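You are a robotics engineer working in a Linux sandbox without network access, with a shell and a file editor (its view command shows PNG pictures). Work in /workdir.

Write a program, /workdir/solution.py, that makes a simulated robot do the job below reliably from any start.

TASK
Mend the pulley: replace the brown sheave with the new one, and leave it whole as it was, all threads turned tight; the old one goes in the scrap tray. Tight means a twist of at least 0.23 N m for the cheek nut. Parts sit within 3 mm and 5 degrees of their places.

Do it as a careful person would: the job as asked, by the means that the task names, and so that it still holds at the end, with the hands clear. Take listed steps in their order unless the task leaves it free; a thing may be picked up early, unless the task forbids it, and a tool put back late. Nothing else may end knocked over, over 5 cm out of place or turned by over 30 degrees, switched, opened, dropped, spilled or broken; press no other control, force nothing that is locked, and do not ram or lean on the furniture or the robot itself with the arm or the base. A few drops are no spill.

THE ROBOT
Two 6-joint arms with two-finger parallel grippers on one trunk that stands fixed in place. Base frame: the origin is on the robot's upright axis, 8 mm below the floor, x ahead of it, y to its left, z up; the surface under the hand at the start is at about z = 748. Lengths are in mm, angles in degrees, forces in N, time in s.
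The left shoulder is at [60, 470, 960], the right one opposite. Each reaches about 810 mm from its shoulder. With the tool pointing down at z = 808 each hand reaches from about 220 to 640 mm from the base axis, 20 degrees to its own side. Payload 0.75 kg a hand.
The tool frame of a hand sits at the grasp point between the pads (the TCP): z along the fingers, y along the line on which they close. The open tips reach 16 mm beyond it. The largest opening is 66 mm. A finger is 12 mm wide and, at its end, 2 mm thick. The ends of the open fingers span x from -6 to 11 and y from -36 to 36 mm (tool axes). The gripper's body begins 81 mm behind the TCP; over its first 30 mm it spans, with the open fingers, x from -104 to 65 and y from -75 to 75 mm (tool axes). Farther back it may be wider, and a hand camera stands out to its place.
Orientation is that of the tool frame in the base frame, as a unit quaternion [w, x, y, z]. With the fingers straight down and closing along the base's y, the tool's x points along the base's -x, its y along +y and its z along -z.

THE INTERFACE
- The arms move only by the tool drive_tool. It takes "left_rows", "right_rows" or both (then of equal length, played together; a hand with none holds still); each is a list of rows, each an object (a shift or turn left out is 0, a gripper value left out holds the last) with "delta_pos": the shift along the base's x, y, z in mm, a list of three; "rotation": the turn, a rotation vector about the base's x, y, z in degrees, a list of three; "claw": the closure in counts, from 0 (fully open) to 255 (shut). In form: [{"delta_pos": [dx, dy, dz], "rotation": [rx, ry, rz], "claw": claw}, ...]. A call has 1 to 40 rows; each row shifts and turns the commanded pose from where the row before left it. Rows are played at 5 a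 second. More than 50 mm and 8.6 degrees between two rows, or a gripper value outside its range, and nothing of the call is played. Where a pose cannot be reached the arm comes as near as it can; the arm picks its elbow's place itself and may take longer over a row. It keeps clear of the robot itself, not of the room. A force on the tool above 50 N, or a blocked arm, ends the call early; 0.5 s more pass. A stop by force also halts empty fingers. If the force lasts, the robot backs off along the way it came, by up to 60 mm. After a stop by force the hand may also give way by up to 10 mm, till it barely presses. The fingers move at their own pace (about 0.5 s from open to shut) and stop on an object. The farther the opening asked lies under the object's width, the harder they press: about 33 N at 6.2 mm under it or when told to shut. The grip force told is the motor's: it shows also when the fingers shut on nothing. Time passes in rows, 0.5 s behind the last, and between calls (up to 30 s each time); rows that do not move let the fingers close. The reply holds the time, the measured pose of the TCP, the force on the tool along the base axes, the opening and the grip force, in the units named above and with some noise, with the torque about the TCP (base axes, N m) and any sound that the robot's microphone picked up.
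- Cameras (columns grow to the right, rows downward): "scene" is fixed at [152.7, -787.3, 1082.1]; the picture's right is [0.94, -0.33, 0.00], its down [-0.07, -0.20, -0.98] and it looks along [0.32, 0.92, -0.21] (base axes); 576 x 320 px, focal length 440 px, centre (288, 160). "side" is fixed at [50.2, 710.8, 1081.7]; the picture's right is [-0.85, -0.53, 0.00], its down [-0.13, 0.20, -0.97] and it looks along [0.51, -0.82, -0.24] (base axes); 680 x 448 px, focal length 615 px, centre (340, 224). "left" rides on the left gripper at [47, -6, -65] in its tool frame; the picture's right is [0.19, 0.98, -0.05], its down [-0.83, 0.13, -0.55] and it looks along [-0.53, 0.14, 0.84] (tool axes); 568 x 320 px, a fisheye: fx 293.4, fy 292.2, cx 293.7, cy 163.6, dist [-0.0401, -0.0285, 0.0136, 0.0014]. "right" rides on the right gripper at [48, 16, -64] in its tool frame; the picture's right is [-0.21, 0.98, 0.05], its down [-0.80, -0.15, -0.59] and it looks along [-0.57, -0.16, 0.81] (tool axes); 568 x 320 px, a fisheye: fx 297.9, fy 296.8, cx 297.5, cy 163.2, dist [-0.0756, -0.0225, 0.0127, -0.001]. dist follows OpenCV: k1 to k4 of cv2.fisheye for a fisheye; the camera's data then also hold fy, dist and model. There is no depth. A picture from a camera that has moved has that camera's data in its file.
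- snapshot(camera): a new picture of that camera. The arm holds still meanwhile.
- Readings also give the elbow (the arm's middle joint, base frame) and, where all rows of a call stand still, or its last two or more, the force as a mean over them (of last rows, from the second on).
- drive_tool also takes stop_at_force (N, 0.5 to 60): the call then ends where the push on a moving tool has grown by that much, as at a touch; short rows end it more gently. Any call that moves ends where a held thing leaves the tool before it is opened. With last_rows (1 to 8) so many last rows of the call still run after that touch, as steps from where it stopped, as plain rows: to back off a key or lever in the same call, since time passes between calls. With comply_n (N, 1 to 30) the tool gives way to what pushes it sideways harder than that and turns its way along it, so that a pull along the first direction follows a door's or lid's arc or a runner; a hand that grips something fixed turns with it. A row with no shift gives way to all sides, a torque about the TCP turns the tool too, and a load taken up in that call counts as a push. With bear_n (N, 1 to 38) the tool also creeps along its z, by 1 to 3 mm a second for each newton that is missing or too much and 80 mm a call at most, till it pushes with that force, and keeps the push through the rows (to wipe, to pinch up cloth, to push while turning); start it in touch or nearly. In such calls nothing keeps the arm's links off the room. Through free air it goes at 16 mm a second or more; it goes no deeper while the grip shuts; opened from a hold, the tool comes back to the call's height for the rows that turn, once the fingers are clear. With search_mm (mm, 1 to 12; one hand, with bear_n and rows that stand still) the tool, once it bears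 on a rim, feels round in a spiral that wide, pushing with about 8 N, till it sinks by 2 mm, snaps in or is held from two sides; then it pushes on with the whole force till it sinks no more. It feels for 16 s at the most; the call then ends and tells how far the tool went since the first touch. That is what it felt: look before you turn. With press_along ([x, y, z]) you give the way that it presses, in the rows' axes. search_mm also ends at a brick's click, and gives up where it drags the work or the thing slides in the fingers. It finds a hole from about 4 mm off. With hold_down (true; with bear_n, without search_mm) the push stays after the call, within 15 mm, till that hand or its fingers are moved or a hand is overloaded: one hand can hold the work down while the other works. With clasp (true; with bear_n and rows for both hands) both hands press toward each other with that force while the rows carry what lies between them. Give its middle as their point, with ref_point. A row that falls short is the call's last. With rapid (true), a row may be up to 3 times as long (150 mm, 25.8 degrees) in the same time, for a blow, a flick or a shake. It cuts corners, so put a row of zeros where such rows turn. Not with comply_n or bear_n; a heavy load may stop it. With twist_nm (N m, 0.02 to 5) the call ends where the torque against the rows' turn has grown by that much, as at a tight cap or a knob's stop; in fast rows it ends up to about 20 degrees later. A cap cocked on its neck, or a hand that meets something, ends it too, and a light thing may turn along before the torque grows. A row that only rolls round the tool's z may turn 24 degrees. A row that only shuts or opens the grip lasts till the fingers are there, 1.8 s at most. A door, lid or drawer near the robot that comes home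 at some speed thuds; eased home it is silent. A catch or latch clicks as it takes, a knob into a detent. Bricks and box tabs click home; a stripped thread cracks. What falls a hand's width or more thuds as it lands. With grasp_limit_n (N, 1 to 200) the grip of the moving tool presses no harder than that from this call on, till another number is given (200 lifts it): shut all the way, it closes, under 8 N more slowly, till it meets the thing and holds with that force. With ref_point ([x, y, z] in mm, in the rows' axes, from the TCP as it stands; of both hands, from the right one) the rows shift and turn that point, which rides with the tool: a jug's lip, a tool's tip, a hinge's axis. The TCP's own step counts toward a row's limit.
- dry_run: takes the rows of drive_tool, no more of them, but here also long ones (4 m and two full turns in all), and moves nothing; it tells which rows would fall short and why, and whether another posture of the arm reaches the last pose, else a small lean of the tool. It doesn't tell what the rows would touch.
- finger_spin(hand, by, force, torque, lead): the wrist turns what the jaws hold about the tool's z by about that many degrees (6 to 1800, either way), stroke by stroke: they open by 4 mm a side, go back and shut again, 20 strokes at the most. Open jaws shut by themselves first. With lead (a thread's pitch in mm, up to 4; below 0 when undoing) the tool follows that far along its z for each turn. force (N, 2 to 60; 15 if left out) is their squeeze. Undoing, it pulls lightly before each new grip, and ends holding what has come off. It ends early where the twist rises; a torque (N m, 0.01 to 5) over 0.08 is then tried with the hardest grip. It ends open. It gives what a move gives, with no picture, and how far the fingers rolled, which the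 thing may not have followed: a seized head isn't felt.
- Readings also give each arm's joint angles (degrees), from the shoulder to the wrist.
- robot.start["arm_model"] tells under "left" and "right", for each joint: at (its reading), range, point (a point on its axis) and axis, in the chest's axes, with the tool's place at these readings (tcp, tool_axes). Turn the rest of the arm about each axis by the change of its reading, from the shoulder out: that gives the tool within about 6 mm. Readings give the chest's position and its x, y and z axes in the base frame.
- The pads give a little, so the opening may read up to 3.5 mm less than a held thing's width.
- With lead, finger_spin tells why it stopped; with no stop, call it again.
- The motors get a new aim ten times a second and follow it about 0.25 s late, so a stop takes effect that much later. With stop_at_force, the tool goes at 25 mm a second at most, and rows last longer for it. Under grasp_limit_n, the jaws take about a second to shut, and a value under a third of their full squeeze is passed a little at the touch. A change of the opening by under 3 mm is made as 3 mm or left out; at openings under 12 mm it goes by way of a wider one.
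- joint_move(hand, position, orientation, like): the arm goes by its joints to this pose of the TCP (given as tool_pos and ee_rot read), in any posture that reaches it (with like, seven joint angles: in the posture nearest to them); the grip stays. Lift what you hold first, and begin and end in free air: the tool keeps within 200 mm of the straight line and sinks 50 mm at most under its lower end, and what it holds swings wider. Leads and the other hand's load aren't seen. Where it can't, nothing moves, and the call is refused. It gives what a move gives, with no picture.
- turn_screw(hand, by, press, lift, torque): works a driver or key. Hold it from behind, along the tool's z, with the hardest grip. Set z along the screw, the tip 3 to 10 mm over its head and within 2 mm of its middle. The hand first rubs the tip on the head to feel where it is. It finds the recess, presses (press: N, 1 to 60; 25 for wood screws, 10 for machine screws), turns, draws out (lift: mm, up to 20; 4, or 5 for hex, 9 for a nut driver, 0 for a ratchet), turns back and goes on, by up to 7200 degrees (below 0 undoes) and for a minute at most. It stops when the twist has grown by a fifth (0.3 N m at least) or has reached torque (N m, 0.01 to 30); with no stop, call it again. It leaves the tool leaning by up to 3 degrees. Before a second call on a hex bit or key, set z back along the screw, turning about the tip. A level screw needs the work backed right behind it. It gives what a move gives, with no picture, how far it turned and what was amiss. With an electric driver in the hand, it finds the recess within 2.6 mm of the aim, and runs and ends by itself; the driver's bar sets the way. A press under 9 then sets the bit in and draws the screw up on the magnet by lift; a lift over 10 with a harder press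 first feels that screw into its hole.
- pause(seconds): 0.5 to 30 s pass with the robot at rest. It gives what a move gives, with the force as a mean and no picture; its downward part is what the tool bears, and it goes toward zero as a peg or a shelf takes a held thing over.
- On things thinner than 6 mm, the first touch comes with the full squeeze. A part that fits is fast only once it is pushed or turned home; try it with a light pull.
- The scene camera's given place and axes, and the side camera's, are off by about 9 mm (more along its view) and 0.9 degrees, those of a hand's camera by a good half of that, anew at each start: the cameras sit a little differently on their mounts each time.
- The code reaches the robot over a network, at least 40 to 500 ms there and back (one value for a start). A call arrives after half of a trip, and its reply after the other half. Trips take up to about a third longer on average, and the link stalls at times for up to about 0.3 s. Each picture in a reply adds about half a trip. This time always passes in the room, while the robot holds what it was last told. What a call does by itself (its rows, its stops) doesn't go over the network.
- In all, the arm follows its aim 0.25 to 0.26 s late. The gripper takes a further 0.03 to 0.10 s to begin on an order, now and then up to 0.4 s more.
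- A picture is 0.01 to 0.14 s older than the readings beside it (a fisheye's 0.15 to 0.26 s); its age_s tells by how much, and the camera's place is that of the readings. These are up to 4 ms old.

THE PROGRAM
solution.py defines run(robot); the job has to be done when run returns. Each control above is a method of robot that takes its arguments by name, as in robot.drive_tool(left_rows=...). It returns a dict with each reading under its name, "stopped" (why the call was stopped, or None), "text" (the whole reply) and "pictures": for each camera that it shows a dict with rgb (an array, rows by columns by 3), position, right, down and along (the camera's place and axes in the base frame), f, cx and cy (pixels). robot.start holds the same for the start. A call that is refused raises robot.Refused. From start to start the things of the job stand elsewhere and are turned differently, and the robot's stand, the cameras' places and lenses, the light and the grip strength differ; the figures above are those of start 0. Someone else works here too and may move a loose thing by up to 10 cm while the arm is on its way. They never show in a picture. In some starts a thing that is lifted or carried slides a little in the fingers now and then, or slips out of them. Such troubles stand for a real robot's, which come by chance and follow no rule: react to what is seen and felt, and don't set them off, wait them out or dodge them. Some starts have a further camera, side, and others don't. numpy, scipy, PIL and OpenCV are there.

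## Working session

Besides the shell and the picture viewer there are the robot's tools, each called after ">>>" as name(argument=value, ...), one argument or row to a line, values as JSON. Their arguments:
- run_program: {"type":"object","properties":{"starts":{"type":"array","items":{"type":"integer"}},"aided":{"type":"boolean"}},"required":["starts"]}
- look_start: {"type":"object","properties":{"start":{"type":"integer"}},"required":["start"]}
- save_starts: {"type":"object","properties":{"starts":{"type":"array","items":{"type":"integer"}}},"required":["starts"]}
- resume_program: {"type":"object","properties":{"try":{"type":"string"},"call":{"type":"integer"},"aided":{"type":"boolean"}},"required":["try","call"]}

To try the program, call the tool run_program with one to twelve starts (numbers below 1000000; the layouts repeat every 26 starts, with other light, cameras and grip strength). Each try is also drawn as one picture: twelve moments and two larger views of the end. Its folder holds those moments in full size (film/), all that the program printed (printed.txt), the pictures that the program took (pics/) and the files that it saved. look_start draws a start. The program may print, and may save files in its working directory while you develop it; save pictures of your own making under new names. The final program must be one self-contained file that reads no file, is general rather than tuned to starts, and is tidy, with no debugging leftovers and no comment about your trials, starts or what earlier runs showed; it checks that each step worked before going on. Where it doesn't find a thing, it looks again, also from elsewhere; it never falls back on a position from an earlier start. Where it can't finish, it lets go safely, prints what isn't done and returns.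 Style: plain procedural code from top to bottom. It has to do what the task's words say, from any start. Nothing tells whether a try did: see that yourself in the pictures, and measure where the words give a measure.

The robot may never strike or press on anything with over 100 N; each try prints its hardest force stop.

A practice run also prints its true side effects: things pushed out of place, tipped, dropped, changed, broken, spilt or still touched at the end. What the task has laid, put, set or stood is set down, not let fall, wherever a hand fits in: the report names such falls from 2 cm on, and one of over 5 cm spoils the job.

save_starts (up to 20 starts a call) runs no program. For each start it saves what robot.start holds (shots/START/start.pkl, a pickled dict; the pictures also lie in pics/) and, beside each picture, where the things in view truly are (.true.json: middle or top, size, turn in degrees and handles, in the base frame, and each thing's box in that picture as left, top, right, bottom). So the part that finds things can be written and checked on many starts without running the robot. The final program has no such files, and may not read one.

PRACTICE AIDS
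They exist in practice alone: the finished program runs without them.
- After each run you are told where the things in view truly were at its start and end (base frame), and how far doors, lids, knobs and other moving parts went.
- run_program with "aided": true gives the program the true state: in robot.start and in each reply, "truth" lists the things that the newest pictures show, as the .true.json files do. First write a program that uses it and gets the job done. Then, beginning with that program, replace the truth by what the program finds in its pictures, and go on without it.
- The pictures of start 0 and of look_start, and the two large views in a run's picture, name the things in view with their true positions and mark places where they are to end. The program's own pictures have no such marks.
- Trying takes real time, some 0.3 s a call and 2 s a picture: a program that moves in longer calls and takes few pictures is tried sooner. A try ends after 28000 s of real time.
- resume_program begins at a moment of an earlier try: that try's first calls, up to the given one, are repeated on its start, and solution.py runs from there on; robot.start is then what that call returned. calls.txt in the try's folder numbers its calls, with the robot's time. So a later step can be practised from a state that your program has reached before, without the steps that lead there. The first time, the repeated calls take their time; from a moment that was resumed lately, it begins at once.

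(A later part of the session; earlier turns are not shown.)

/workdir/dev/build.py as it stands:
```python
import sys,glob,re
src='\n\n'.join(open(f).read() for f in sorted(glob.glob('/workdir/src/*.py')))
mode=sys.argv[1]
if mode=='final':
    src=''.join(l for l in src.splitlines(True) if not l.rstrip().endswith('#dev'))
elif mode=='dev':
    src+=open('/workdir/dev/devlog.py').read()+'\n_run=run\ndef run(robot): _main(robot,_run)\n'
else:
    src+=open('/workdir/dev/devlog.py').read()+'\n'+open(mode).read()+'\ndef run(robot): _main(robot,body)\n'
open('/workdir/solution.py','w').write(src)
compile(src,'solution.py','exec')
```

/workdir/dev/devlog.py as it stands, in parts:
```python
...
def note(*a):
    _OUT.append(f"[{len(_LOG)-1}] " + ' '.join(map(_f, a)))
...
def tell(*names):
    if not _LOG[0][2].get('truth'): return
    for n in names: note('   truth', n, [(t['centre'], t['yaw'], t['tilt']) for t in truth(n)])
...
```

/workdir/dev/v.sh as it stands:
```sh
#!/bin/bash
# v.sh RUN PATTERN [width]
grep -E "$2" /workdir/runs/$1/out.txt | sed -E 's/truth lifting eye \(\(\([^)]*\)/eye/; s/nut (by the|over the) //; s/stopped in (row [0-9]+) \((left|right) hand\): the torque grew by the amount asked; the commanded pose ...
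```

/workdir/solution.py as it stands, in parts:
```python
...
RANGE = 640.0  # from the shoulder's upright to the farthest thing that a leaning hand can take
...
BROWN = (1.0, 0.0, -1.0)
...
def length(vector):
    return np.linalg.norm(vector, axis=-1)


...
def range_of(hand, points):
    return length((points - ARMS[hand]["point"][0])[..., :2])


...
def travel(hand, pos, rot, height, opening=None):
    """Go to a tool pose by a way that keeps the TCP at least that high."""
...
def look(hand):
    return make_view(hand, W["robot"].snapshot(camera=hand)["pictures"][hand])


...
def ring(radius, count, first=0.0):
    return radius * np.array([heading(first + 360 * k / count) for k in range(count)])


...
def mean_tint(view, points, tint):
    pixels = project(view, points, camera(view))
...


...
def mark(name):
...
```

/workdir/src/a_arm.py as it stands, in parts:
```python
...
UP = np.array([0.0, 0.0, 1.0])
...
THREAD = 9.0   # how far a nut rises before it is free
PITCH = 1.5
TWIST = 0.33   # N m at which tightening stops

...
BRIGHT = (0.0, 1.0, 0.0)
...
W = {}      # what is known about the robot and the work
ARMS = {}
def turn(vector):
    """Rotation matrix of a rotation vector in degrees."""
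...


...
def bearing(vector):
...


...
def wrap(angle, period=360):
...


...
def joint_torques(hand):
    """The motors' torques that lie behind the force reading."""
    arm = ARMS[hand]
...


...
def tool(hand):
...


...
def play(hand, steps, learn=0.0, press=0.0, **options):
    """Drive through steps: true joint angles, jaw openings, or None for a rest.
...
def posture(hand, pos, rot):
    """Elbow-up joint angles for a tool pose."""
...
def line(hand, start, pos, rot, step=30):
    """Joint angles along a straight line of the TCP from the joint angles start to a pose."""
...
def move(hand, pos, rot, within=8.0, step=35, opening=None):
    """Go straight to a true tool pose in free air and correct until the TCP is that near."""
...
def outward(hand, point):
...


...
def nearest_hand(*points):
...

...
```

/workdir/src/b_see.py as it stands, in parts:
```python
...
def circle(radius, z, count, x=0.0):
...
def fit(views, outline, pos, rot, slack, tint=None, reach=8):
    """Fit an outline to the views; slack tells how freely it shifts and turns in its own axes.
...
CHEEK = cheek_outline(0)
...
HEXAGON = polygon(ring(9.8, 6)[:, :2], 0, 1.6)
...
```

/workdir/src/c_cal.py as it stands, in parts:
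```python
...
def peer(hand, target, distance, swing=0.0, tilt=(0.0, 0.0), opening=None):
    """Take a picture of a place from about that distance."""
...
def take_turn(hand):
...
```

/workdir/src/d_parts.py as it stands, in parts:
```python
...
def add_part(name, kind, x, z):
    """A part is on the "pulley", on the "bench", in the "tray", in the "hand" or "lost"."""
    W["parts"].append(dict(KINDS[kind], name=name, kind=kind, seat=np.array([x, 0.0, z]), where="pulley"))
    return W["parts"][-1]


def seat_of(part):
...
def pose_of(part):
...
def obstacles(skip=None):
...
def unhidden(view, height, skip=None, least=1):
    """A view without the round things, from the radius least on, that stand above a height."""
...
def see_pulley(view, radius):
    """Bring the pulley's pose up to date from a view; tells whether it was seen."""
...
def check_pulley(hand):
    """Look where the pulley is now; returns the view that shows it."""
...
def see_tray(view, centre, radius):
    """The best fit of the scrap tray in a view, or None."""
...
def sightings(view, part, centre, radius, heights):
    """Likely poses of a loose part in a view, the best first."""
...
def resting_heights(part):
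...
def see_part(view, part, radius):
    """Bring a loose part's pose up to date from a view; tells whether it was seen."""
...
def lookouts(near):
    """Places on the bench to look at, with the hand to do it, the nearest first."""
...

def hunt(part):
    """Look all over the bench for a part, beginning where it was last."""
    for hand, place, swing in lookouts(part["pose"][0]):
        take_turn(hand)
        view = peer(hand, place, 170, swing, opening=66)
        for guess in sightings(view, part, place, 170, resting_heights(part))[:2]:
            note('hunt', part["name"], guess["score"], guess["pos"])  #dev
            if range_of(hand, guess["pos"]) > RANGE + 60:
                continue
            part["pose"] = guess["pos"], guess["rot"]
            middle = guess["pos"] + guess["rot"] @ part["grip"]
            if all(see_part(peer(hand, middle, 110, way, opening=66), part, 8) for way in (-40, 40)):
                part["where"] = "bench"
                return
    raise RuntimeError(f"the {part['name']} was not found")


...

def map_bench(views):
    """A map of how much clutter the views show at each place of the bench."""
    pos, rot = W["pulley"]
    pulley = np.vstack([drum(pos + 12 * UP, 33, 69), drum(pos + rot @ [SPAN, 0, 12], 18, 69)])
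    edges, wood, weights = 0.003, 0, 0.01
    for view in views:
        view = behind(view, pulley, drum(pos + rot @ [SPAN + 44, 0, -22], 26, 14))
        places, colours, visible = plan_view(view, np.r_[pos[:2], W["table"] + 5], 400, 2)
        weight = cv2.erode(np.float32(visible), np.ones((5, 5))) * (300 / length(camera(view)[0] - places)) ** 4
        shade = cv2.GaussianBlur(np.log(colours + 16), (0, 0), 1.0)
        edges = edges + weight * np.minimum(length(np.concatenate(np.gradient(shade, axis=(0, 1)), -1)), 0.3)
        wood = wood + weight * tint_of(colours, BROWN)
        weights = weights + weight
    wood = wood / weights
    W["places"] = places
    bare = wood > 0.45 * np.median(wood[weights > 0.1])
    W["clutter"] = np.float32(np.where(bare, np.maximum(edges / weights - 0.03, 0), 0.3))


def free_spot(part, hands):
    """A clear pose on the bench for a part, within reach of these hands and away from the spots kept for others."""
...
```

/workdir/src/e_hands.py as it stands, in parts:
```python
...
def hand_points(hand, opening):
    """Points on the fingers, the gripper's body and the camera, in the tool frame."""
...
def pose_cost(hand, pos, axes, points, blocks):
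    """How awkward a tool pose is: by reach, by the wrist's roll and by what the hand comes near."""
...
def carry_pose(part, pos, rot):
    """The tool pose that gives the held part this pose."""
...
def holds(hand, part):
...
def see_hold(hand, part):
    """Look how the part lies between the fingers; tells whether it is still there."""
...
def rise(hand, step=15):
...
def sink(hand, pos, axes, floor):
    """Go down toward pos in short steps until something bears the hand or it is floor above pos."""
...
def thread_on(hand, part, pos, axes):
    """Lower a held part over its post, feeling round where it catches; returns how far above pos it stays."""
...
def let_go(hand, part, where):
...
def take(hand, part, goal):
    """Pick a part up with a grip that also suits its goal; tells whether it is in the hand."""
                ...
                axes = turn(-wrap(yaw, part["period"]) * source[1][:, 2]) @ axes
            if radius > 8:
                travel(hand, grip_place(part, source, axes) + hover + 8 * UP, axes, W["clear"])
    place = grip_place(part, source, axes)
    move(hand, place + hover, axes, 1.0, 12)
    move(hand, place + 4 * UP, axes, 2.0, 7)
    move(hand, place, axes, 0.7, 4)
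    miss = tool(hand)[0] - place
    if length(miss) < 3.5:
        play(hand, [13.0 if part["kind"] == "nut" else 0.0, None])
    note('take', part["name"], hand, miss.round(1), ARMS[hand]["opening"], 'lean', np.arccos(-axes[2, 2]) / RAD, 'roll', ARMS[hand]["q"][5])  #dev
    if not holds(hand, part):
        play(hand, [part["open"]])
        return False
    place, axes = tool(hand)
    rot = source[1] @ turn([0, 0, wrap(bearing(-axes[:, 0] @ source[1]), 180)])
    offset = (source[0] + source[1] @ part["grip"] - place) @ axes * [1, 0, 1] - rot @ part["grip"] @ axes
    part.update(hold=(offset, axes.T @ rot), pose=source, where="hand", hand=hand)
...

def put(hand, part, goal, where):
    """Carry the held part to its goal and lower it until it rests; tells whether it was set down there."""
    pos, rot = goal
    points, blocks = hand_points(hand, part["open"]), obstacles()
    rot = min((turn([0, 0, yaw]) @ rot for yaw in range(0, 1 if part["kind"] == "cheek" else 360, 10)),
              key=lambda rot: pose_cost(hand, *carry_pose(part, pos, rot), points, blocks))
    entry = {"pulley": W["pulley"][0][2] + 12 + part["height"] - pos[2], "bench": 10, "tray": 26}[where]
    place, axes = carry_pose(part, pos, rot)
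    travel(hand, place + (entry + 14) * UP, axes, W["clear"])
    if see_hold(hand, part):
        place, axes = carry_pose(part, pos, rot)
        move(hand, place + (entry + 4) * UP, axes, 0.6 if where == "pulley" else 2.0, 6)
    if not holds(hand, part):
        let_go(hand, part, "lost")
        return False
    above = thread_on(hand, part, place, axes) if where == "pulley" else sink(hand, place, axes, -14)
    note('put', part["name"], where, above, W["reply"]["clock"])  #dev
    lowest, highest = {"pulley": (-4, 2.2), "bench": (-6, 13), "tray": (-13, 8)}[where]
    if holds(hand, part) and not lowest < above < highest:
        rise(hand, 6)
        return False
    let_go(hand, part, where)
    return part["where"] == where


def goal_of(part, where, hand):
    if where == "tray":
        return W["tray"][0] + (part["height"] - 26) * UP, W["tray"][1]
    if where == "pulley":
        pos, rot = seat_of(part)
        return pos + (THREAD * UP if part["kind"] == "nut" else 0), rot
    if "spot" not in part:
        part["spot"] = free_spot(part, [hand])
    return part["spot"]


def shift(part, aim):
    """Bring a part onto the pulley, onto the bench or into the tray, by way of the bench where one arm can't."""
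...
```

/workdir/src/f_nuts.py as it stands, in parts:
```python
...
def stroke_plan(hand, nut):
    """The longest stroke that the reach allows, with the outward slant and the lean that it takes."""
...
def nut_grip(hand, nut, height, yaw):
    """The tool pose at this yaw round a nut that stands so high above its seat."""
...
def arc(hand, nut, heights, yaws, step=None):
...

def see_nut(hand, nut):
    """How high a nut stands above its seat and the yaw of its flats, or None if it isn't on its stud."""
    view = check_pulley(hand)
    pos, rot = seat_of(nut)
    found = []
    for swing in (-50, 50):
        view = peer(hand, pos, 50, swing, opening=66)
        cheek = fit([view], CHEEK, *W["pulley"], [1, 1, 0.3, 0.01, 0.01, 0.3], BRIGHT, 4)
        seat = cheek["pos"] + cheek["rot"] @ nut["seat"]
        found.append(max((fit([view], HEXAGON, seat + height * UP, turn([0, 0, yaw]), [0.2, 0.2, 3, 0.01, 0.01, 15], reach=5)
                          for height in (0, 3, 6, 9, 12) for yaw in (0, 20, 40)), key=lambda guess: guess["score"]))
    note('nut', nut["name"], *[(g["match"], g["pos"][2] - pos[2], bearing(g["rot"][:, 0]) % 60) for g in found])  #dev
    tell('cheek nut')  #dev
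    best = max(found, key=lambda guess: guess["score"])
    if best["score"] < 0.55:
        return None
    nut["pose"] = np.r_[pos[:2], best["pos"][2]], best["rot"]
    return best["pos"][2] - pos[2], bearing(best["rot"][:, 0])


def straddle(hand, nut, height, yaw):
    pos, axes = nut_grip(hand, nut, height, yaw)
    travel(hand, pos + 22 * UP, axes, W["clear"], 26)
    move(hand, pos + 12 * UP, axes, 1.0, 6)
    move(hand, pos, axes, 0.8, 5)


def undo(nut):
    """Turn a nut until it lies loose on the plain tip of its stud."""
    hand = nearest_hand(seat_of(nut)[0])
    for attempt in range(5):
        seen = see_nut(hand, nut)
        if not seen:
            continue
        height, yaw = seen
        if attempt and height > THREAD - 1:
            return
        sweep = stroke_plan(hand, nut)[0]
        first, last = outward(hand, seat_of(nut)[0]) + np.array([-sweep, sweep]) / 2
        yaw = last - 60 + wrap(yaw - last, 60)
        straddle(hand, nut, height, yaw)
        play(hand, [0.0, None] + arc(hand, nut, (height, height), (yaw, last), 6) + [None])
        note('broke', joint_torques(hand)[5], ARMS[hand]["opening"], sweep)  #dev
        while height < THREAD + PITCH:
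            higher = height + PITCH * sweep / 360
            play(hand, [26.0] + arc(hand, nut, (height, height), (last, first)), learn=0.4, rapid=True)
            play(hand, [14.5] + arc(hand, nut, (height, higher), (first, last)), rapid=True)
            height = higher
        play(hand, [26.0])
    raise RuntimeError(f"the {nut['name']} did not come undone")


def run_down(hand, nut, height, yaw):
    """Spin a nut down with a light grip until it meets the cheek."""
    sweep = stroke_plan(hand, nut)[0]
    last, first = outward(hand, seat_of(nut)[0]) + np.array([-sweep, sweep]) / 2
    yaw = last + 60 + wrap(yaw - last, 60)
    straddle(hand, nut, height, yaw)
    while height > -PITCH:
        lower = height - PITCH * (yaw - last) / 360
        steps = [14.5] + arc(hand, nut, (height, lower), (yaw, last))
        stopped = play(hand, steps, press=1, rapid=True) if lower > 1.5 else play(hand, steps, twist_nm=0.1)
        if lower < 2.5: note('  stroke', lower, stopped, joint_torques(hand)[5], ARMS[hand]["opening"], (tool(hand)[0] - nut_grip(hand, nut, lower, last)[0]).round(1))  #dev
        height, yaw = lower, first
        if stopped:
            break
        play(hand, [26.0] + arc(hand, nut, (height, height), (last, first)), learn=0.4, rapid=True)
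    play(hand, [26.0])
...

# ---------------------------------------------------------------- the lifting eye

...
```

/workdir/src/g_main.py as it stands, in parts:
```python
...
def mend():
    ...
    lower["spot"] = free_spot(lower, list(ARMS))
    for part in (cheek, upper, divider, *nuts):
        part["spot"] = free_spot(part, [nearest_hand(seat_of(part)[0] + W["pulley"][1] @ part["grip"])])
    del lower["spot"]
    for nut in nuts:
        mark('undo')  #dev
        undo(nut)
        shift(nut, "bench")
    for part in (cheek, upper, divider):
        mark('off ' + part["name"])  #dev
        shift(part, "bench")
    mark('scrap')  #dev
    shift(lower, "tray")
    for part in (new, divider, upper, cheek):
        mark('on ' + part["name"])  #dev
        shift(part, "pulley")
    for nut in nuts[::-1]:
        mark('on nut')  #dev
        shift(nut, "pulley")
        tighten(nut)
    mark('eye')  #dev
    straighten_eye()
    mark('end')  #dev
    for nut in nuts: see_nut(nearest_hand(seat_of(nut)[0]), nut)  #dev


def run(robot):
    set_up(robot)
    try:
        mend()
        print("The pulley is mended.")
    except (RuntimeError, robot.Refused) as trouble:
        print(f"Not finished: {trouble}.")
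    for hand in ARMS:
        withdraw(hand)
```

>>> run_program(
  starts=[1,4,6,10],
  aided=true,
)

```text
start 1: the program ran to its end; ended at 404 s after 249 calls; force stops 0; side effects: none; picture: runs/014_start1/film.png
truly, at the start (base frame, mm): new sheave middle [322.0, 237.0, 766.0], turned -140.0 degrees; divider disc middle [441.0, 37.0, 800.0], turned -71.0 degrees; black sheave middle [441.0, 37.0, 814.0], turned -71.0 degrees; lifting eye middle [477.0, -67.0, 800.0], turned -71.0 degrees; upper cheek middle [452.0, 6.0, 832.0], turned -71.0 degrees; cheek nut middle [441.0, 37.0, 833.0], turned -71.0 degrees; cheek nut middle [467.0, -39.0, 833.0], turned -71.0 degrees; brown sheave middle [441.0, 37.0, 786.0], turned -71.0 degrees; pulley scrap top [462.0, -272.0, 760.0], turned 20.0 degrees; pulley frame middle [452.0, 6.0, 806.0], turned -71.0 degrees; pulley spanner middle [360.0, -306.0, 768.0], turned -84.0 degrees; scrap tray middle [462.0, -272.0, 771.0], turned 20.0 degrees; pulley jig middle [458.0, -10.0, 761.0], turned -71.0 degrees; pulley parts board middle [430.0, -299.0, 756.0], turned -84.0 degrees; pulley parts board middle [438.0, 251.0, 755.0], turned -87.0 degrees; leaflet middle [734.0, 39.0, 879.0], turned -87.0 degrees
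truly, at the end (base frame, mm): new sheave middle [322.0, 237.0, 766.0], turned -140.0 degrees; divider disc middle [442.0, 38.0, 800.0], turned -72.0 degrees; black sheave middle [442.0, 38.0, 814.0], turned -72.0 degrees; lifting eye middle [476.0, -66.0, 800.0], turned -73.0 degrees; upper cheek middle [452.0, 7.0, 832.0], turned -72.0 degrees; cheek nut middle [442.0, 38.0, 833.0], turned -80.0 degrees; cheek nut middle [467.0, -38.0, 833.0], turned -93.0 degrees; brown sheave middle [442.0, 38.0, 786.0], turned -72.0 degrees; pulley scrap top [462.0, -272.0, 760.0], turned 20.0 degrees; pulley spanner middle [360.0, -306.0, 768.0], turned -84.0 degrees; pulley parts board middle [430.0, -299.0, 756.0], turned -84.0 degrees; scrap tray middle [462.0, -272.0, 771.0], turned 20.0 degrees; pulley parts board middle [438.0, 251.0, 755.0], turned -87.0 degrees; green work t-shirt middle [454.0, 524.0, 788.0], its own corners (two of the hem, then the upper outer ends) [[318.0, 569.0, 748.0], [454.0, 542.0, 748.0], [368.0, 448.0, 749.0], [385.0, 603.0, 748.0]], the middle of its top edge [593.0, 514.0, 756.0], 13% lying open; pulley frame middle [452.0, 7.0, 806.0], turned -72.0 degrees; pulley jig middle [458.0, -10.0, 761.0], turned -71.0 degrees

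start 4: the program ran to its end; ended at 369 s after 239 calls; force stops 0; side effects: none; picture: runs/014_start4/film.png
truly, at the start (base frame, mm): new sheave middle [327.0, 193.0, 751.0], turned -148.0 degrees; divider disc middle [427.0, -40.0, 785.0], turned -76.0 degrees; black sheave middle [427.0, -40.0, 799.0], turned -76.0 degrees; lifting eye middle [454.0, -147.0, 785.0], turned -76.0 degrees; upper cheek middle [435.0, -72.0, 817.0], turned -76.0 degrees; cheek nut middle [427.0, -40.0, 818.0], turned -76.0 degrees; cheek nut middle [447.0, -118.0, 818.0], turned -76.0 degrees; brown sheave middle [427.0, -40.0, 771.0], turned -76.0 degrees; pulley scrap top [493.0, -366.0, 745.0], turned 174.0 degrees; pulley frame middle [435.0, -72.0, 791.0], turned -76.0 degrees; pulley spanner middle [369.0, -357.0, 753.0], turned -96.0 degrees; scrap tray middle [493.0, -366.0, 756.0], turned 174.0 degrees; pulley parts board middle [439.0, -365.0, 741.0], turned -96.0 degrees; pulley jig middle [439.0, -88.0, 746.0], turned -76.0 degrees; pulley parts board middle [442.0, 198.0, 740.0], turned -88.0 degrees; leaflet middle [727.0, -163.0, 864.0], turned -85.0 degrees
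truly, at the end (base frame, mm): new sheave middle [327.0, 193.0, 751.0], turned -148.0 degrees; divider disc middle [426.0, -40.0, 785.0], turned -76.0 degrees; black sheave middle [427.0, -40.0, 799.0], turned -76.0 degrees; lifting eye middle [453.0, -146.0, 785.0], turned -75.0 degrees; upper cheek middle [434.0, -71.0, 817.0], turned -76.0 degrees; cheek nut middle [426.0, -40.0, 818.0], turned -74.0 degrees; cheek nut middle [446.0, -117.0, 818.0], turned -84.0 degrees; brown sheave middle [426.0, -40.0, 771.0], turned -76.0 degrees; pulley scrap top [493.0, -366.0, 745.0], turned 174.0 degrees; pulley spanner middle [369.0, -357.0, 753.0], turned -96.0 degrees; pulley parts board middle [442.0, 198.0, 740.0], turned -88.0 degrees; pulley parts board middle [439.0, -365.0, 741.0], turned -96.0 degrees; scrap tray middle [493.0, -366.0, 756.0], turned 174.0 degrees; green work t-shirt middle [443.0, 469.0, 773.0], its own corners (two of the hem, then the upper outer ends) [[307.0, 513.0, 733.0], [443.0, 488.0, 733.0], [357.0, 393.0, 734.0], [373.0, 548.0, 733.0]], the middle of its top edge [582.0, 460.0, 741.0], 13% lying open; pulley frame middle [434.0, -71.0, 791.0], turned -76.0 degrees; pulley jig middle [439.0, -88.0, 746.0], turned -76.0 degrees

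start 6: the program ran to its end; ended at 486 s after 242 calls; force stops 0; side effects: none; picture: runs/014_start6/film.png
truly, at the start (base frame, mm): new sheave middle [360.0, 309.0, 768.0], turned 120.0 degrees; divider disc middle [466.0, 124.0, 802.0], turned -79.0 degrees; black sheave middle [466.0, 124.0, 816.0], turned -79.0 degrees; lifting eye middle [486.0, 16.0, 802.0], turned -79.0 degrees; upper cheek middle [472.0, 92.0, 835.0], turned -79.0 degrees; cheek nut middle [466.0, 124.0, 837.0], turned 100.0 degrees; cheek nut middle [481.0, 45.0, 837.0], turned -65.0 degrees; brown sheave middle [466.0, 124.0, 788.0], turned -79.0 degrees; pulley scrap top [523.0, -187.0, 762.0], turned -111.0 degrees; pulley spanner middle [390.0, -211.0, 771.0], turned -85.0 degrees; pulley parts board middle [460.0, -204.0, 759.0], turned -85.0 degrees; scrap tray middle [523.0, -187.0, 773.0], turned -111.0 degrees; pulley frame middle [472.0, 92.0, 808.0], turned -79.0 degrees; pulley jig middle [475.0, 75.0, 764.0], turned -79.0 degrees; pulley parts board middle [466.0, 345.0, 758.0], turned -94.0 degrees
truly, at the end (base frame, mm): new sheave middle [360.0, 309.0, 768.0], turned 120.0 degrees; divider disc middle [466.0, 125.0, 802.0], turned -80.0 degrees; black sheave middle [466.0, 125.0, 816.0], turned -80.0 degrees; lifting eye middle [485.0, 17.0, 802.0], turned -80.0 degrees; upper cheek middle [471.0, 93.0, 835.0], turned -80.0 degrees; cheek nut middle [466.0, 125.0, 837.0], turned 17.0 degrees; cheek nut middle [480.0, 46.0, 836.0], turned -148.0 degrees; brown sheave middle [466.0, 125.0, 788.0], turned -80.0 degrees; pulley scrap top [523.0, -187.0, 762.0], turned -111.0 degrees; pulley spanner middle [390.0, -211.0, 771.0],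 turned -85.0 degrees; pulley parts board middle [460.0, -204.0, 759.0], turned -85.0 degrees; pulley parts board middle [466.0, 345.0, 758.0], turned -94.0 degrees; scrap tray middle [523.0, -187.0, 773.0], turned -111.0 degrees; green work t-shirt middle [473.0, 612.0, 790.0], its own corners (two of the hem, then the upper outer ends) [[338.0, 657.0, 751.0], [474.0, 631.0, 750.0], [387.0, 536.0, 752.0], [405.0, 692.0, 750.0]], the middle of its top edge [613.0, 602.0, 758.0], 13% lying open; pulley frame middle [472.0, 93.0, 808.0], turned -80.0 degrees; pulley jig middle [475.0, 75.0, 764.0], turned -79.0 degrees

start 10: the program ran to its end; ended at 393 s after 239 calls; force stops 0; side effects: none; picture: runs/014_start10/film.png
truly, at the start (base frame, mm): new sheave middle [451.0, 364.0, 766.0], turned -160.0 degrees; divider disc middle [469.0, 94.0, 800.0], turned -104.0 degrees; black sheave middle [469.0, 94.0, 814.0], turned -104.0 degrees; lifting eye middle [443.0, -13.0, 801.0], turned -104.0 degrees; upper cheek middle [461.0, 62.0, 833.0], turned -104.0 degrees; cheek nut middle [469.0, 94.0, 835.0], turned -41.0 degrees; cheek nut middle [450.0, 16.0, 835.0], turned -97.0 degrees; brown sheave middle [469.0, 94.0, 786.0], turned -104.0 degrees; pulley scrap top [483.0, -258.0, 760.0], turned -95.0 degrees; pulley frame middle [461.0, 62.0, 806.0], turned -104.0 degrees; pulley jig middle [457.0, 46.0, 762.0], turned -104.0 degrees; pulley parts board middle [525.0, 315.0, 756.0], turned -95.0 degrees; pulley spanner middle [373.0, -229.0, 769.0], turned -99.0 degrees; pulley parts board middle [442.0, -240.0, 757.0], turned -99.0 degrees; scrap tray middle [483.0, -258.0, 771.0], turned -95.0 degrees
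truly, at the end (base frame, mm): new sheave middle [451.0, 364.0, 766.0], turned -160.0 degrees; divider disc middle [469.0, 93.0, 800.0], turned -104.0 degrees; black sheave middle [469.0, 93.0, 814.0], turned -104.0 degrees; lifting eye middle [443.0, -13.0, 800.0], turned -103.0 degrees; upper cheek middle [461.0, 61.0, 833.0], turned -105.0 degrees; cheek nut middle [470.0, 93.0, 835.0], turned -123.0 degrees; cheek nut middle [449.0, 15.0, 835.0], turned 178.0 degrees; brown sheave middle [469.0, 93.0, 786.0], turned -104.0 degrees; pulley scrap top [483.0, -258.0, 760.0], turned -95.0 degrees; pulley spanner middle [373.0, -229.0, 769.0], turned -99.0 degrees; pulley parts board middle [442.0, -240.0, 757.0], turned -99.0 degrees; scrap tray middle [483.0, -258.0, 771.0], turned -95.0 degrees; pulley parts board middle [525.0, 315.0, 756.0], turned -95.0 degrees; green work t-shirt middle [500.0, 591.0, 789.0], its own corners (two of the hem, then the upper outer ends) [[368.0, 643.0, 749.0], [502.0, 609.0, 749.0], [410.0, 520.0, 750.0], [436.0, 674.0, 748.0]], the middle of its top edge [639.0, 572.0, 757.0], 13% lying open; pulley frame middle [461.0, 61.0, 806.0], turned -105.0 degrees; pulley jig middle [457.0, 45.0, 762.0], turned -104.0 degrees
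```

```bash
cd /workdir
for s in 1 4 6 10; do dev/v.sh 014_start$s '\] eye|pinch|lifting eye|followed|ended|!!|CRASH' 70 | tr '\n' '|' | cut -c1-900; echo; done
python3 - <<'E'
import re,numpy as np,cv2
im=np.full((900,1200,3),255,np.uint8)
for k,s in enumerate((1,4,6,10)):
    seg=[];n=-1
    for l in open(f'runs/014_start{s}/out.txt'):
        if '===== nut' in l: seg.append([])
        m=re.match(r'\[\d+\] (lo|ti) (.*?) \[',l)
        if m: seg[-1].append([m[1]=='ti']+list(map(float,m[2].split())))
    for j,a in enumerate(seg):
        a=np.array(a); x0,y0=j*600+400,k*225+140
        P=lambda x,y:(int(x0+4*x),int(y0-130*y))
        for y in (-0.23,0,0.23,0.5,1): cv2.line(im,P(-90,y),P(45,y),(200,200,200),1)
        for x in (-60,-30,0,30): cv2.line(im,P(x,-.5),P(x,1),(200,200,200),1)
        for r in a:
            cv2.circle(im,P(r[2],r[4]),3,(0,0,255) if r[0] else (255,0,0),-1)
            cv2.circle(im,P(r[2],(r[5]-16)/4),2,(0,160,0),-1)
        cv2.putText(im,f'{s} nut{j}',P(-90,.8),0,.5,(0,0,0))
cv2.imwrite('view/a.png',im)
E
```

```text
[44] eye -71 1))|[48] eye 0.8 0.93 -0.37|[48] eye -71 1))|[55] pinch 47.5 [ 1.04 -0.16 -0.56]|[60] eye 0.82 0.96 22.68|[60] eye -48 1))|[69] pinch 47.5 [-0.39 -1.18 -0.82]|[74] eye 0.8 0.93 -0.02|[74] eye -71 1))|[74] eye -71 1))|[105] nut followed 40.66|[165] nut ended -21.33|[165] eye -73 1))|[195] nut followed 40.22|[248] nut ended -6.96|

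[43] eye -76 0))|[48] eye 0.73 0.93 -0.52|[48] eye -76 0))|[53] pinch 47.5 [0.62 0.05 0.63]|[58] eye 0.77 0.94 20.99|[58] eye -53 1))|[66] pinch 47.5 [-0.25 -0.16 0.75]|[71] eye 0.7 0.93 -0.64|[71] eye -75 1))|[71] eye -75 1))|[100] nut followed 38.5|[155] nut ended -8.15|[155] eye -76 1))|[185] nut followed 40.01|[238] nut ended 2.31|

[44] eye -79 1))|[49] eye 0.85 1 -0.05|[49] eye -79 1))|[57] pinch 47.5 [-0.52 -0.91 1.23]|[62] eye 0.85 1 -22.02|[62] eye -102 1))|[68] pinch 47.5 [-0.93 0.27 0.4 ]|[73] eye 0.88 1 -0.45|[73] eye -79 1))|[73] eye -79 1))|[103] nut followed 40.39|[157] nut ended -23.27|[157] eye -80 1))|[188] nut followed 40.66|[241] nut ended -22.14|

[44] eye -104 0))|[49] eye 0.83 0.86 -0.32|[49] eye -104 0))|[57] pinch 47.6 [-0.09 -0.19 -0.38]|[62] eye 0.74 0.86 -21.5|[62] eye -126 1))|[69] pinch 47.6 [ 0.76 -0.64 0.29]|[74] eye 0.8 0.88 1.28|[74] eye -102 1))|[74] eye -102 1))|[104] nut followed 40.27|[156] nut ended -22.64|[156] eye -102 1))|[186] nut followed 39.43|[238] nut ended -24.34|
```

View /workdir/view/a.png

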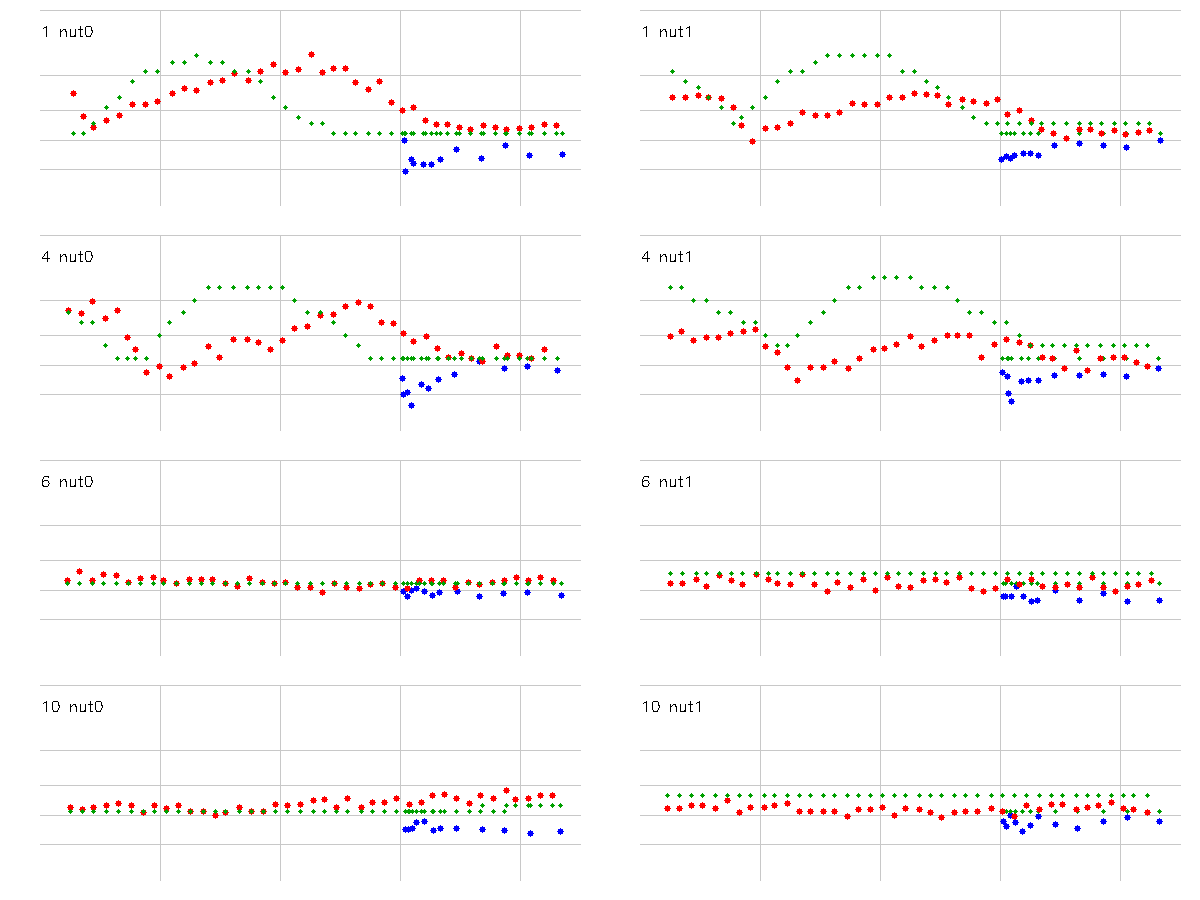

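```bash
cd /workdir
dev/v.sh 014_start4 '\] ti' 100 | sed -n '8,22p'
python3 - <<'E'
def sub(f,a,b):
    s=open(f).read(); assert s.count(a)==1,(f,a,s.count(a)); open(f,'w').write(s.replace(a,b))
def between(f,a,b,new):
    s=open(f).read(); i=s.index(a); j=s.index(b,i) if b else len(s); open(f,'w').write(s[:i]+new+s[j:])
open('dev/ed.py','w').write('''def sub(f,a,b):
    f='/workdir/src/'+f; s=open(f).read(); assert s.count(a)==1,(f,a,s.count(a)); open(f,'w').write(s.replace(a,b))
def between(f,a,b,new):
    f='/workdir/src/'+f; s=open(f).read(); i=s.index(a); j=s.index(b,i) if b else len(s); open(f,'w').write(s[:i]+new+s[j:])
''')
sub('src/a_arm.py','TWIST = 0.33   # N m at which tightening stops','TIGHT = 0.23   # N m that a nut must have taken')
between('src/f_nuts.py','def see_nut','def straddle','''def see_nut(nut):
    """How high a nut stands above its seat and the yaw of its flats, or None if it isn't on its stud."""
    hand = nearest_hand(seat_of(nut)[0])
    check_pulley(hand)
    pos = seat_of(nut)[0]
    found = []
    for swing in (-50, 50, 0, 100, -100):
        view = peer(hand, pos, 50, swing)
        cheek = fit([view], CHEEK, *W["pulley"], [1, 1, 0.3, 0.01, 0.01, 0.3], BRIGHT, 4)
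        seat = cheek["pos"] + cheek["rot"] @ nut["seat"]
        found += [fit([view], HEXAGON, seat + height * UP, turn([0, 0, yaw]), [0.2, 0.2, 3, 0.01, 0.01, 15], reach=5)
                  for height in (0, 3, 6, 9, 12) for yaw in (0, 20, 40)]
        best = max(found, key=lambda guess: guess["score"])
        note('nut', nut["name"], swing, *[(g["score"], g["pos"][2] - pos[2], bearing(g["rot"][:, 0]) % 60) for g in [max(found[-15:], key=lambda guess: guess["score"])]])  #dev
        if best["score"] > (0.85 if swing == -50 else 0.65):
            tell('cheek nut')  #dev
            nut["pose"] = np.r_[pos[:2], best["pos"][2]], best["rot"]
            return best["pos"][2] - pos[2], bearing(best["rot"][:, 0])
    return None


''')
between('src/f_nuts.py','def undo','# ---------------------------------------------------------------- the lifting eye','''def undo(nut):
    """Turn a nut until it lies loose on the plain tip of its stud."""
    hand = nearest_hand(seat_of(nut)[0])
    for attempt in range(6):
        seen = see_nut(nut)
        if not seen:
            nut.update(pose=seat_of(nut), where="lost")
            return
        height, yaw = seen
        if attempt and height > THREAD - 0.7:
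            return
        sweep = stroke_plan(hand, nut)[0]
        first, last = outward(hand, seat_of(nut)[0]) + np.array([-sweep, sweep]) / 2
        yaw = last - 60 + wrap(yaw - last, 60)
        straddle(hand, nut, height, yaw)
        play(hand, [0.0, None] + arc(hand, nut, (height, height), (yaw, last), 6) + [None])
        note('broke', joint_torques(hand)[5], ARMS[hand]["opening"], sweep)  #dev
        while height < THREAD + PITCH:
            higher = height + PITCH * sweep / 360
            play(hand, [26.0] + arc(hand, nut, (height, height), (last, first)) + [None], learn=0.4, rapid=True)
            _back = tool(hand)[0] - nut_grip(hand, nut, height, first)[0]  #dev
            play(hand, [14.5] + arc(hand, nut, (height, higher), (first, last)), rapid=True)
            note('  stroke', higher, ARMS[hand]["opening"], _back.round(1), (tool(hand)[0] - nut_grip(hand, nut, higher, last)[0]).round(1))  #dev
            height = higher
        play(hand, [26.0])
    raise RuntimeError(f"the {nut['name']} did not come undone")


def run_down(hand, nut, height, yaw):
    """Spin a nut down with a light grip until it is close to the cheek."""
    sweep = stroke_plan(hand, nut)[0]
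    last, first = outward(hand, seat_of(nut)[0]) + np.array([-sweep, sweep]) / 2
    yaw = last + 60 + wrap(yaw - last, 60)
    straddle(hand, nut, height, yaw)
    while height > 0.7:
        lower = height - PITCH * (yaw - last) / 360
        press = 1.0 if height > THREAD - PITCH else 0.0
        play(hand, [14.5] + arc(hand, nut, (height, lower), (yaw, last)), press=press, rapid=True)
        _fwd = ARMS[hand]["opening"], (tool(hand)[0] - nut_grip(hand, nut, lower, last)[0]).round(1)  #dev
        height, yaw = lower, first
        play(hand, [26.0] + arc(hand, nut, (height, height), (last, first)) + [None], learn=0.4, rapid=True)
        note('  stroke', lower, *_fwd, (tool(hand)[0] - nut_grip(hand, nut, height, first)[0]).round(1))  #dev


def twist_to(hand, nut, yaw):
    """Turn the hand round a nut to this yaw; returns the torque against a clockwise turn."""
    play(hand, [posture(hand, *nut_grip(hand, nut, 0, yaw)), None])
    return -ARMS[hand]["torque"] @ tool(hand)[1][:, 2]


def nip_up(hand, nut, yaw):
    """Turn a nut in small steps with the hardest grip until it is tight or the fingers ride up its corners.

    Returns the greatest twist that it took, less the wrist's own friction.
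    """
    out = outward(hand, seat_of(nut)[0])
    first = out + 40 + wrap(yaw - out - 40, 60)
    straddle(hand, nut, 0, first + 20)
    friction = np.mean([twist_to(hand, nut, first + more) for more in (16, 12, 8, 4, 0)])
    for _ in range(8):
        move(hand, *nut_grip(hand, nut, 0, first), 0.8, 5)
        play(hand, [0.0, None])
        flats, twists = ARMS[hand]["opening"], [0.0]
        if not holds(hand, nut):
            break
        for turned in range(5, 101, 5):
            twists.append(twist_to(hand, nut, first - turned) - friction)
            if min(twists[-2:]) > 1.5 * TIGHT or ARMS[hand]["opening"] > flats + 1.2:
                note('  tight', turned, friction, np.round(twists[-7:], 2), flats, ARMS[hand]["opening"])  #dev
                play(hand, [26.0])
                return max(twists)
            if turned == 60 and twists[-1] < TIGHT / 3:
                break
        note('  nip', turned, friction, np.round(twists[-7:], 2), flats, ARMS[hand]["opening"])  #dev
        if turned > 60:
            break
        play(hand, [26.0] + arc(hand, nut, (0, 0), (first - 60, first)), rapid=True)
    play(hand, [26.0])
    return 0.0


def tighten(nut):
    """Put a nut on its stud, screw it down and turn it until the wrist feels well over the twist asked for."""
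    for _ in range(10):
        shift(nut, "pulley")
        hand = nearest_hand(seat_of(nut)[0])
        seen = see_nut(nut)
        if not seen:
            nut["where"] = "lost"
        elif seen[0] > 1.6:
            run_down(hand, nut, *seen)
        elif nip_up(hand, nut, seen[1]) > 1.3 * TIGHT:
            return
    raise RuntimeError(f"the {nut['name']} is not tight")


''')
E
grep -n "opening=66\|peer(" src/*.py | cut -c1-170
```

```text
[115] ti 14.5 15.25 -0.1 0.09 16.2 32.7 [-0.1 -0.5 -0.6]
[116] ti 11.5 12.04 -0.06 0.06 16.2 33.1 [ 0.1 -0.3 -0.6]
[117] ti 8.5 9.25 -0.09 0.13 16.2 32.6 [ 0.5 -0.3 -0.4]
[118] ti 5.5 6.51 -0.18 0.22 16.2 32.9 [ 0.5 -0.2 -0.4]
[119] ti 2.5 3.36 -0.14 0.18 16.2 32.8 [-0.1 -0.2 -0.5]
[120] ti -0.5 0.82 -0.21 0.24 16.2 33.1 [-0.1 -0.2 -0.5]
[121] ti -3.5 -1.75 -0.29 0.32 16.2 33.2 [-0.1 -0.1 -0.5]
[122] ti -6.5 -4.69 -0.31 0.33 16.2 32.8 [-0.2 -0.1 -0.5]
[123] ti -9.5 -7.4 -0.47 0.45 16.2 33 [-0.1 0.1 -0.7]
[124] ti -12.5 -10.33 -0.46 0.48 16.6 32.6 [ 0. -0. -0.4]
[125] ti -15.5 -13.55 -0.45 0.45 16.9 32.9 [-0.1 -0.1 -0.6]
[126] ti -18.5 -16.73 -0.38 0.39 17.3 32.5 [-0.4 -0.3 -0.6]
[127] ti -21.5 -19.93 -0.37 0.38 17.6 32.7 [-0.2 -0. -0.6]
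[128] ti -24.5 -23.03 -0.28 0.3 17.6 33.1 [-0.4 -0. -0.4]
[129] ti -27.5 -26.29 -0.25 0.28 18 33.1 [-0. 0.2 -0.3]
src/c_cal.py:66:def peer(hand, target, distance, swing=0.0, tilt=(0.0, 0.0), opening=None):
src/c_cal.py:95:        views.append(peer(hand, guess["pos"] + 32 * guess["rot"][:, 0], distance, swing, tilt, opening))
src/c_cal.py:119:            views.append(peer(hand, np.array([x, side * y, middle[2]]), 170, 25 * side, opening=66))
src/d_parts.py:70:        view = peer(hand, target, distance, swing, opening=66)
src/d_parts.py:128:        view = peer(hand, place, 170, swing, opening=66)
src/d_parts.py:135:            if all(see_part(peer(hand, middle, 110, way, opening=66), part, 8) for way in (-40, 40)):
src/d_parts.py:145:        guess = see_tray(peer(hand, place, 200, swing, opening=66), place, 200)
src/d_parts.py:203:        views += [peer(hand, middle + [x, side * y, 0], 220, side * swing, opening=66)
src/f_nuts.py:34:        view = peer(hand, pos, 50, swing)
src/f_nuts.py:163:    view = peer(hand, target, 110, wrap(bearing(-rot[:, 0]) - outward(hand, target)), opening=66)
```

```bash
cd /workdir && sed -i 's/, opening=66)/)/g' src/c_cal.py src/d_parts.py src/f_nuts.py && python3 - <<'E'
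import sys; sys.path.insert(0,'dev')
from ed import *
sub('c_cal.py','tilt=(0.0, 0.0), opening=None):','tilt=(0.0, 0.0), opening=66.0):')
# ---- parts
between('d_parts.py','def hunt(part):','def map_bench','''def on_post(part):
    """Look whether a sheave, the divider or the cheek is at its seat; returns the view that shows it there."""
    hand = nearest_hand(seat_of(part)[0])
    for swing in (0, 70, -70):
        pos, rot = seat_of(part)
        take_turn(hand)
        view = peer(hand, pos + 25 * rot[:, 0], 100, swing + wrap(bearing(rot[:, 1]) - outward(hand, pos), 180))
        see_pulley(view, 10)
        pos, rot = seat_of(part)
        clear = unhidden(view, pos[2], part)
        slack, tint = ([3, 3, 3, 0.3, 0.3, 2], None) if part["kind"] == "cheek" else ([0.7, 0.7, 3, 0.3, 0.3, 0.01], None)
        guess = max((fit([clear], part["outline"], pos + rise * UP, rot, slack, tint, 5) for rise in (0, -8, 8)),
                    key=lambda guess: guess["score"])
        note('seated', part["name"], guess["match"], guess["seen"], (guess["pos"] - pos).round(1))  #dev
        if guess["match"] > 0.5 and abs(guess["pos"][2] - pos[2]) < 3:
            return clear
    return None


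def brownness(sheave):
    view = on_post(sheave)
    if view is None:
        raise RuntimeError(f"the {sheave['name']} is not on its post")
    note('brown', mean_tint(view, seat_of(sheave)[0] + ring(20, 24), BROWN))  #dev
    return mean_tint(view, seat_of(sheave)[0] + ring(20, 24), BROWN)


def lies_in(part):
    """Whether a loose part lies in the tray or on the bench."""
    pos, rot = W["tray"]
    return "tray" if all(abs((part["pose"][0] - pos) @ rot)[:2] < (38, 28)) and part["pose"][0][2] < pos[2] + 5 else "bench"


def hunt(part):
    """Look all over the bench for a part, beginning where it was last."""
    for hand, place, swing in lookouts(part["pose"][0]):
        take_turn(hand)
        view = peer(hand, place, 170, swing)
        for guess in sightings(view, part, place, 170, resting_heights(part))[:2]:
            note('hunt', part["name"], guess["score"], guess["pos"])  #dev
            if range_of(hand, guess["pos"]) > RANGE + 60:
                continue
            part["pose"] = guess["pos"], guess["rot"]
            middle = guess["pos"] + guess["rot"] @ part["grip"]
            if all(see_part(peer(hand, middle, 110, way), part, 8) for way in (-40, 40)):
                part["where"] = lies_in(part)
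                return
    raise RuntimeError(f"the {part['name']} was not found")


def find_tray():
    """Look where the scrap tray is now, beginning where it was last; returns the view that shows it."""
    for hand, place, swing in lookouts(W.get("tray", W["pulley"])[0]):
        take_turn(hand)
        view = peer(hand, place, 200, swing)
        guess = see_tray(view, place, 200)
        note('tray', guess and (guess["score"], guess["pos"].round(), bearing(guess["rot"][:, 0])))  #dev
        if guess:
            W["tray"] = guess["pos"], guess["rot"]
            return view
    raise RuntimeError("the scrap tray was not found")


''')
sub('e_hands.py','''    if length(miss) < 3.5:
''','''    if length(miss[:2]) < 3 and -1.8 < miss[2] < min(part["depth"], 3.5):
''')
between('e_hands.py','def goal_of',None,'''def goal_of(part, where, hands):
    if where == "tray":
        return W["tray"][0] + (part["height"] - 26) * UP, W["tray"][1]
    if where == "pulley":
        pos, rot = seat_of(part)
        return pos + (THREAD * UP if part["kind"] == "nut" else 0), rot
    return part.pop("spot", None) or free_spot(part, hands)


def confirm(part):
    """Look whether a part is where it was let go, and search for it if it isn't."""
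    if part["where"] == "tray":
        see_part(find_tray(), part, 15)
        part["where"] = lies_in(part)
    elif part["where"] == "bench":
        rise(part["hand"])
        if not see_part(look(part["hand"]), part, 12):
            part["where"] = "lost"
    if part["where"] in ("pulley", "lost"):
        taken = any(p["where"] == "pulley" and all(p["seat"] == part["seat"]) for p in W["parts"] if p is not part)
        part["where"] = "pulley"
        if taken or not (see_nut if part["kind"] == "nut" else on_post)(part):
            part["where"] = "lost"
            hunt(part)


def lay_down(part):
    """Free the hand of a part that would not go to its place."""
    for _ in range(4):
        if part["where"] == "hand":
            put(part["hand"], part, free_spot(part, [part["hand"]]), "bench")
    if part["where"] == "hand":
        sink(part["hand"], *carry_pose(part, *free_spot(part, [part["hand"]])), -14)
        let_go(part["hand"], part, "lost")


def shift(part, aim):
    """Bring a part onto the pulley, onto the bench or into the tray, by way of the bench where one arm can't."""
    for _ in range(12):
        if part["where"] == "lost":
            confirm(part)
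        if part["where"] == aim:
            return
        here = pose_of(part)[0] + pose_of(part)[1] @ part["grip"]
        where, goal = aim, goal_of(part, aim, [nearest_hand(here)])
        there = goal[0] + goal[1] @ part["grip"]
        hand = nearest_hand(here, there)
        if range_of(hand, np.array([here, there])).max() > RANGE:
            hand, where, goal = nearest_hand(here), "bench", free_spot(part, list(ARMS))
        if "pulley" in (part["where"], where):
            check_pulley(hand)
        if where == "tray":
            find_tray()
        if where != "bench":
            goal = goal_of(part, where, [hand])
        if take(hand, part, goal):
            put(hand, part, goal, where)
            lay_down(part)
            confirm(part)
        elif part["where"] == "pulley":
            confirm(part)
    raise RuntimeError(f"the {part['name']} could not be brought to the {aim}")
''')
between('e_hands.py','def put(','def goal_of','''def put(hand, part, goal, where):
    """Carry the held part to its goal and lower it; it is let go only if it rests at the right height."""
    pos, rot = goal
    points, blocks = hand_points(hand, part["open"]), obstacles()
    rot = min((turn([0, 0, yaw]) @ rot for yaw in range(0, 1 if part["kind"] == "cheek" else 360, 10)),
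              key=lambda rot: pose_cost(hand, *carry_pose(part, pos, rot), points, blocks))
    entry = {"pulley": W["pulley"][0][2] + 12 + part["height"] - pos[2], "bench": 10, "tray": 26}[where]
    place, axes = carry_pose(part, pos, rot)
    if holds(hand, part):
        travel(hand, place + (entry + 14) * UP, axes, W["clear"])
    if see_hold(hand, part):
        place, axes = carry_pose(part, pos, rot)
        move(hand, place + (entry + 4) * UP, axes, 0.6 if where == "pulley" else 2.0, 6)
    if not holds(hand, part):
        return let_go(hand, part, "lost")
    above = thread_on(hand, part, place, axes) if where == "pulley" else sink(hand, place, axes, -14)
    note('put', part["name"], where, above, W["reply"]["clock"])  #dev
    lowest, highest = {"pulley": (-4, 2.2), "bench": (-6, 13), "tray": (-13, 8)}[where]
    if lowest < above < highest or not holds(hand, part):
        return let_go(hand, part, where)
    W["clutter"][length((W["places"] - pos)[..., :2]) < 25] = 0.3
    rise(hand, 6)


''')
sub('d_parts.py','''seat=np.array([x, 0.0, z]), where="pulley"))
    return W["parts"][-1]''','''seat=np.array([x, 0.0, z]), where="pulley"))
    W["parts"][-1]["pose"] = seat_of(W["parts"][-1])
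    return W["parts"][-1]''')
sub('f_nuts.py','''            nut.update(pose=seat_of(nut), where="lost")
''','''            nut["where"] = "lost"
''')
between('g_main.py','''    for part in (cheek, upper, divider):
''','''    mark('eye')''','''    mark('off cheek')  #dev
    shift(cheek, "bench")
    upper_tint = brownness(upper)
    mark('off upper')  #dev
    shift(upper, "bench")
    mark('off divider')  #dev
    shift(divider, "bench")
    worn = lower if brownness(lower) > upper_tint else upper
    new["seat"] = worn["seat"]
    mark('scrap')  #dev
    shift(worn, "tray")
    for part in (lower, divider, upper, cheek):
        mark('on ' + part["name"])  #dev
        shift(new if part is worn else part, "pulley")
    for nut in nuts[::-1]:
        mark('on nut')  #dev
        tighten(nut)
''')
sub('g_main.py','see_nut(nearest_hand(seat_of(nut)[0]), nut)','see_nut(nut)')
sub('g_main.py','''        print(f"Not finished: {trouble}.")
''','''        print(f"Not finished: {trouble}.")
        for part in W.get("parts", []):
            lay_down(part)
''')
E
python3 dev/build.py dev && python3 -m pyflakes solution.py 2>&1 | head
```

```text
python3.13: No module named pyflakes
```

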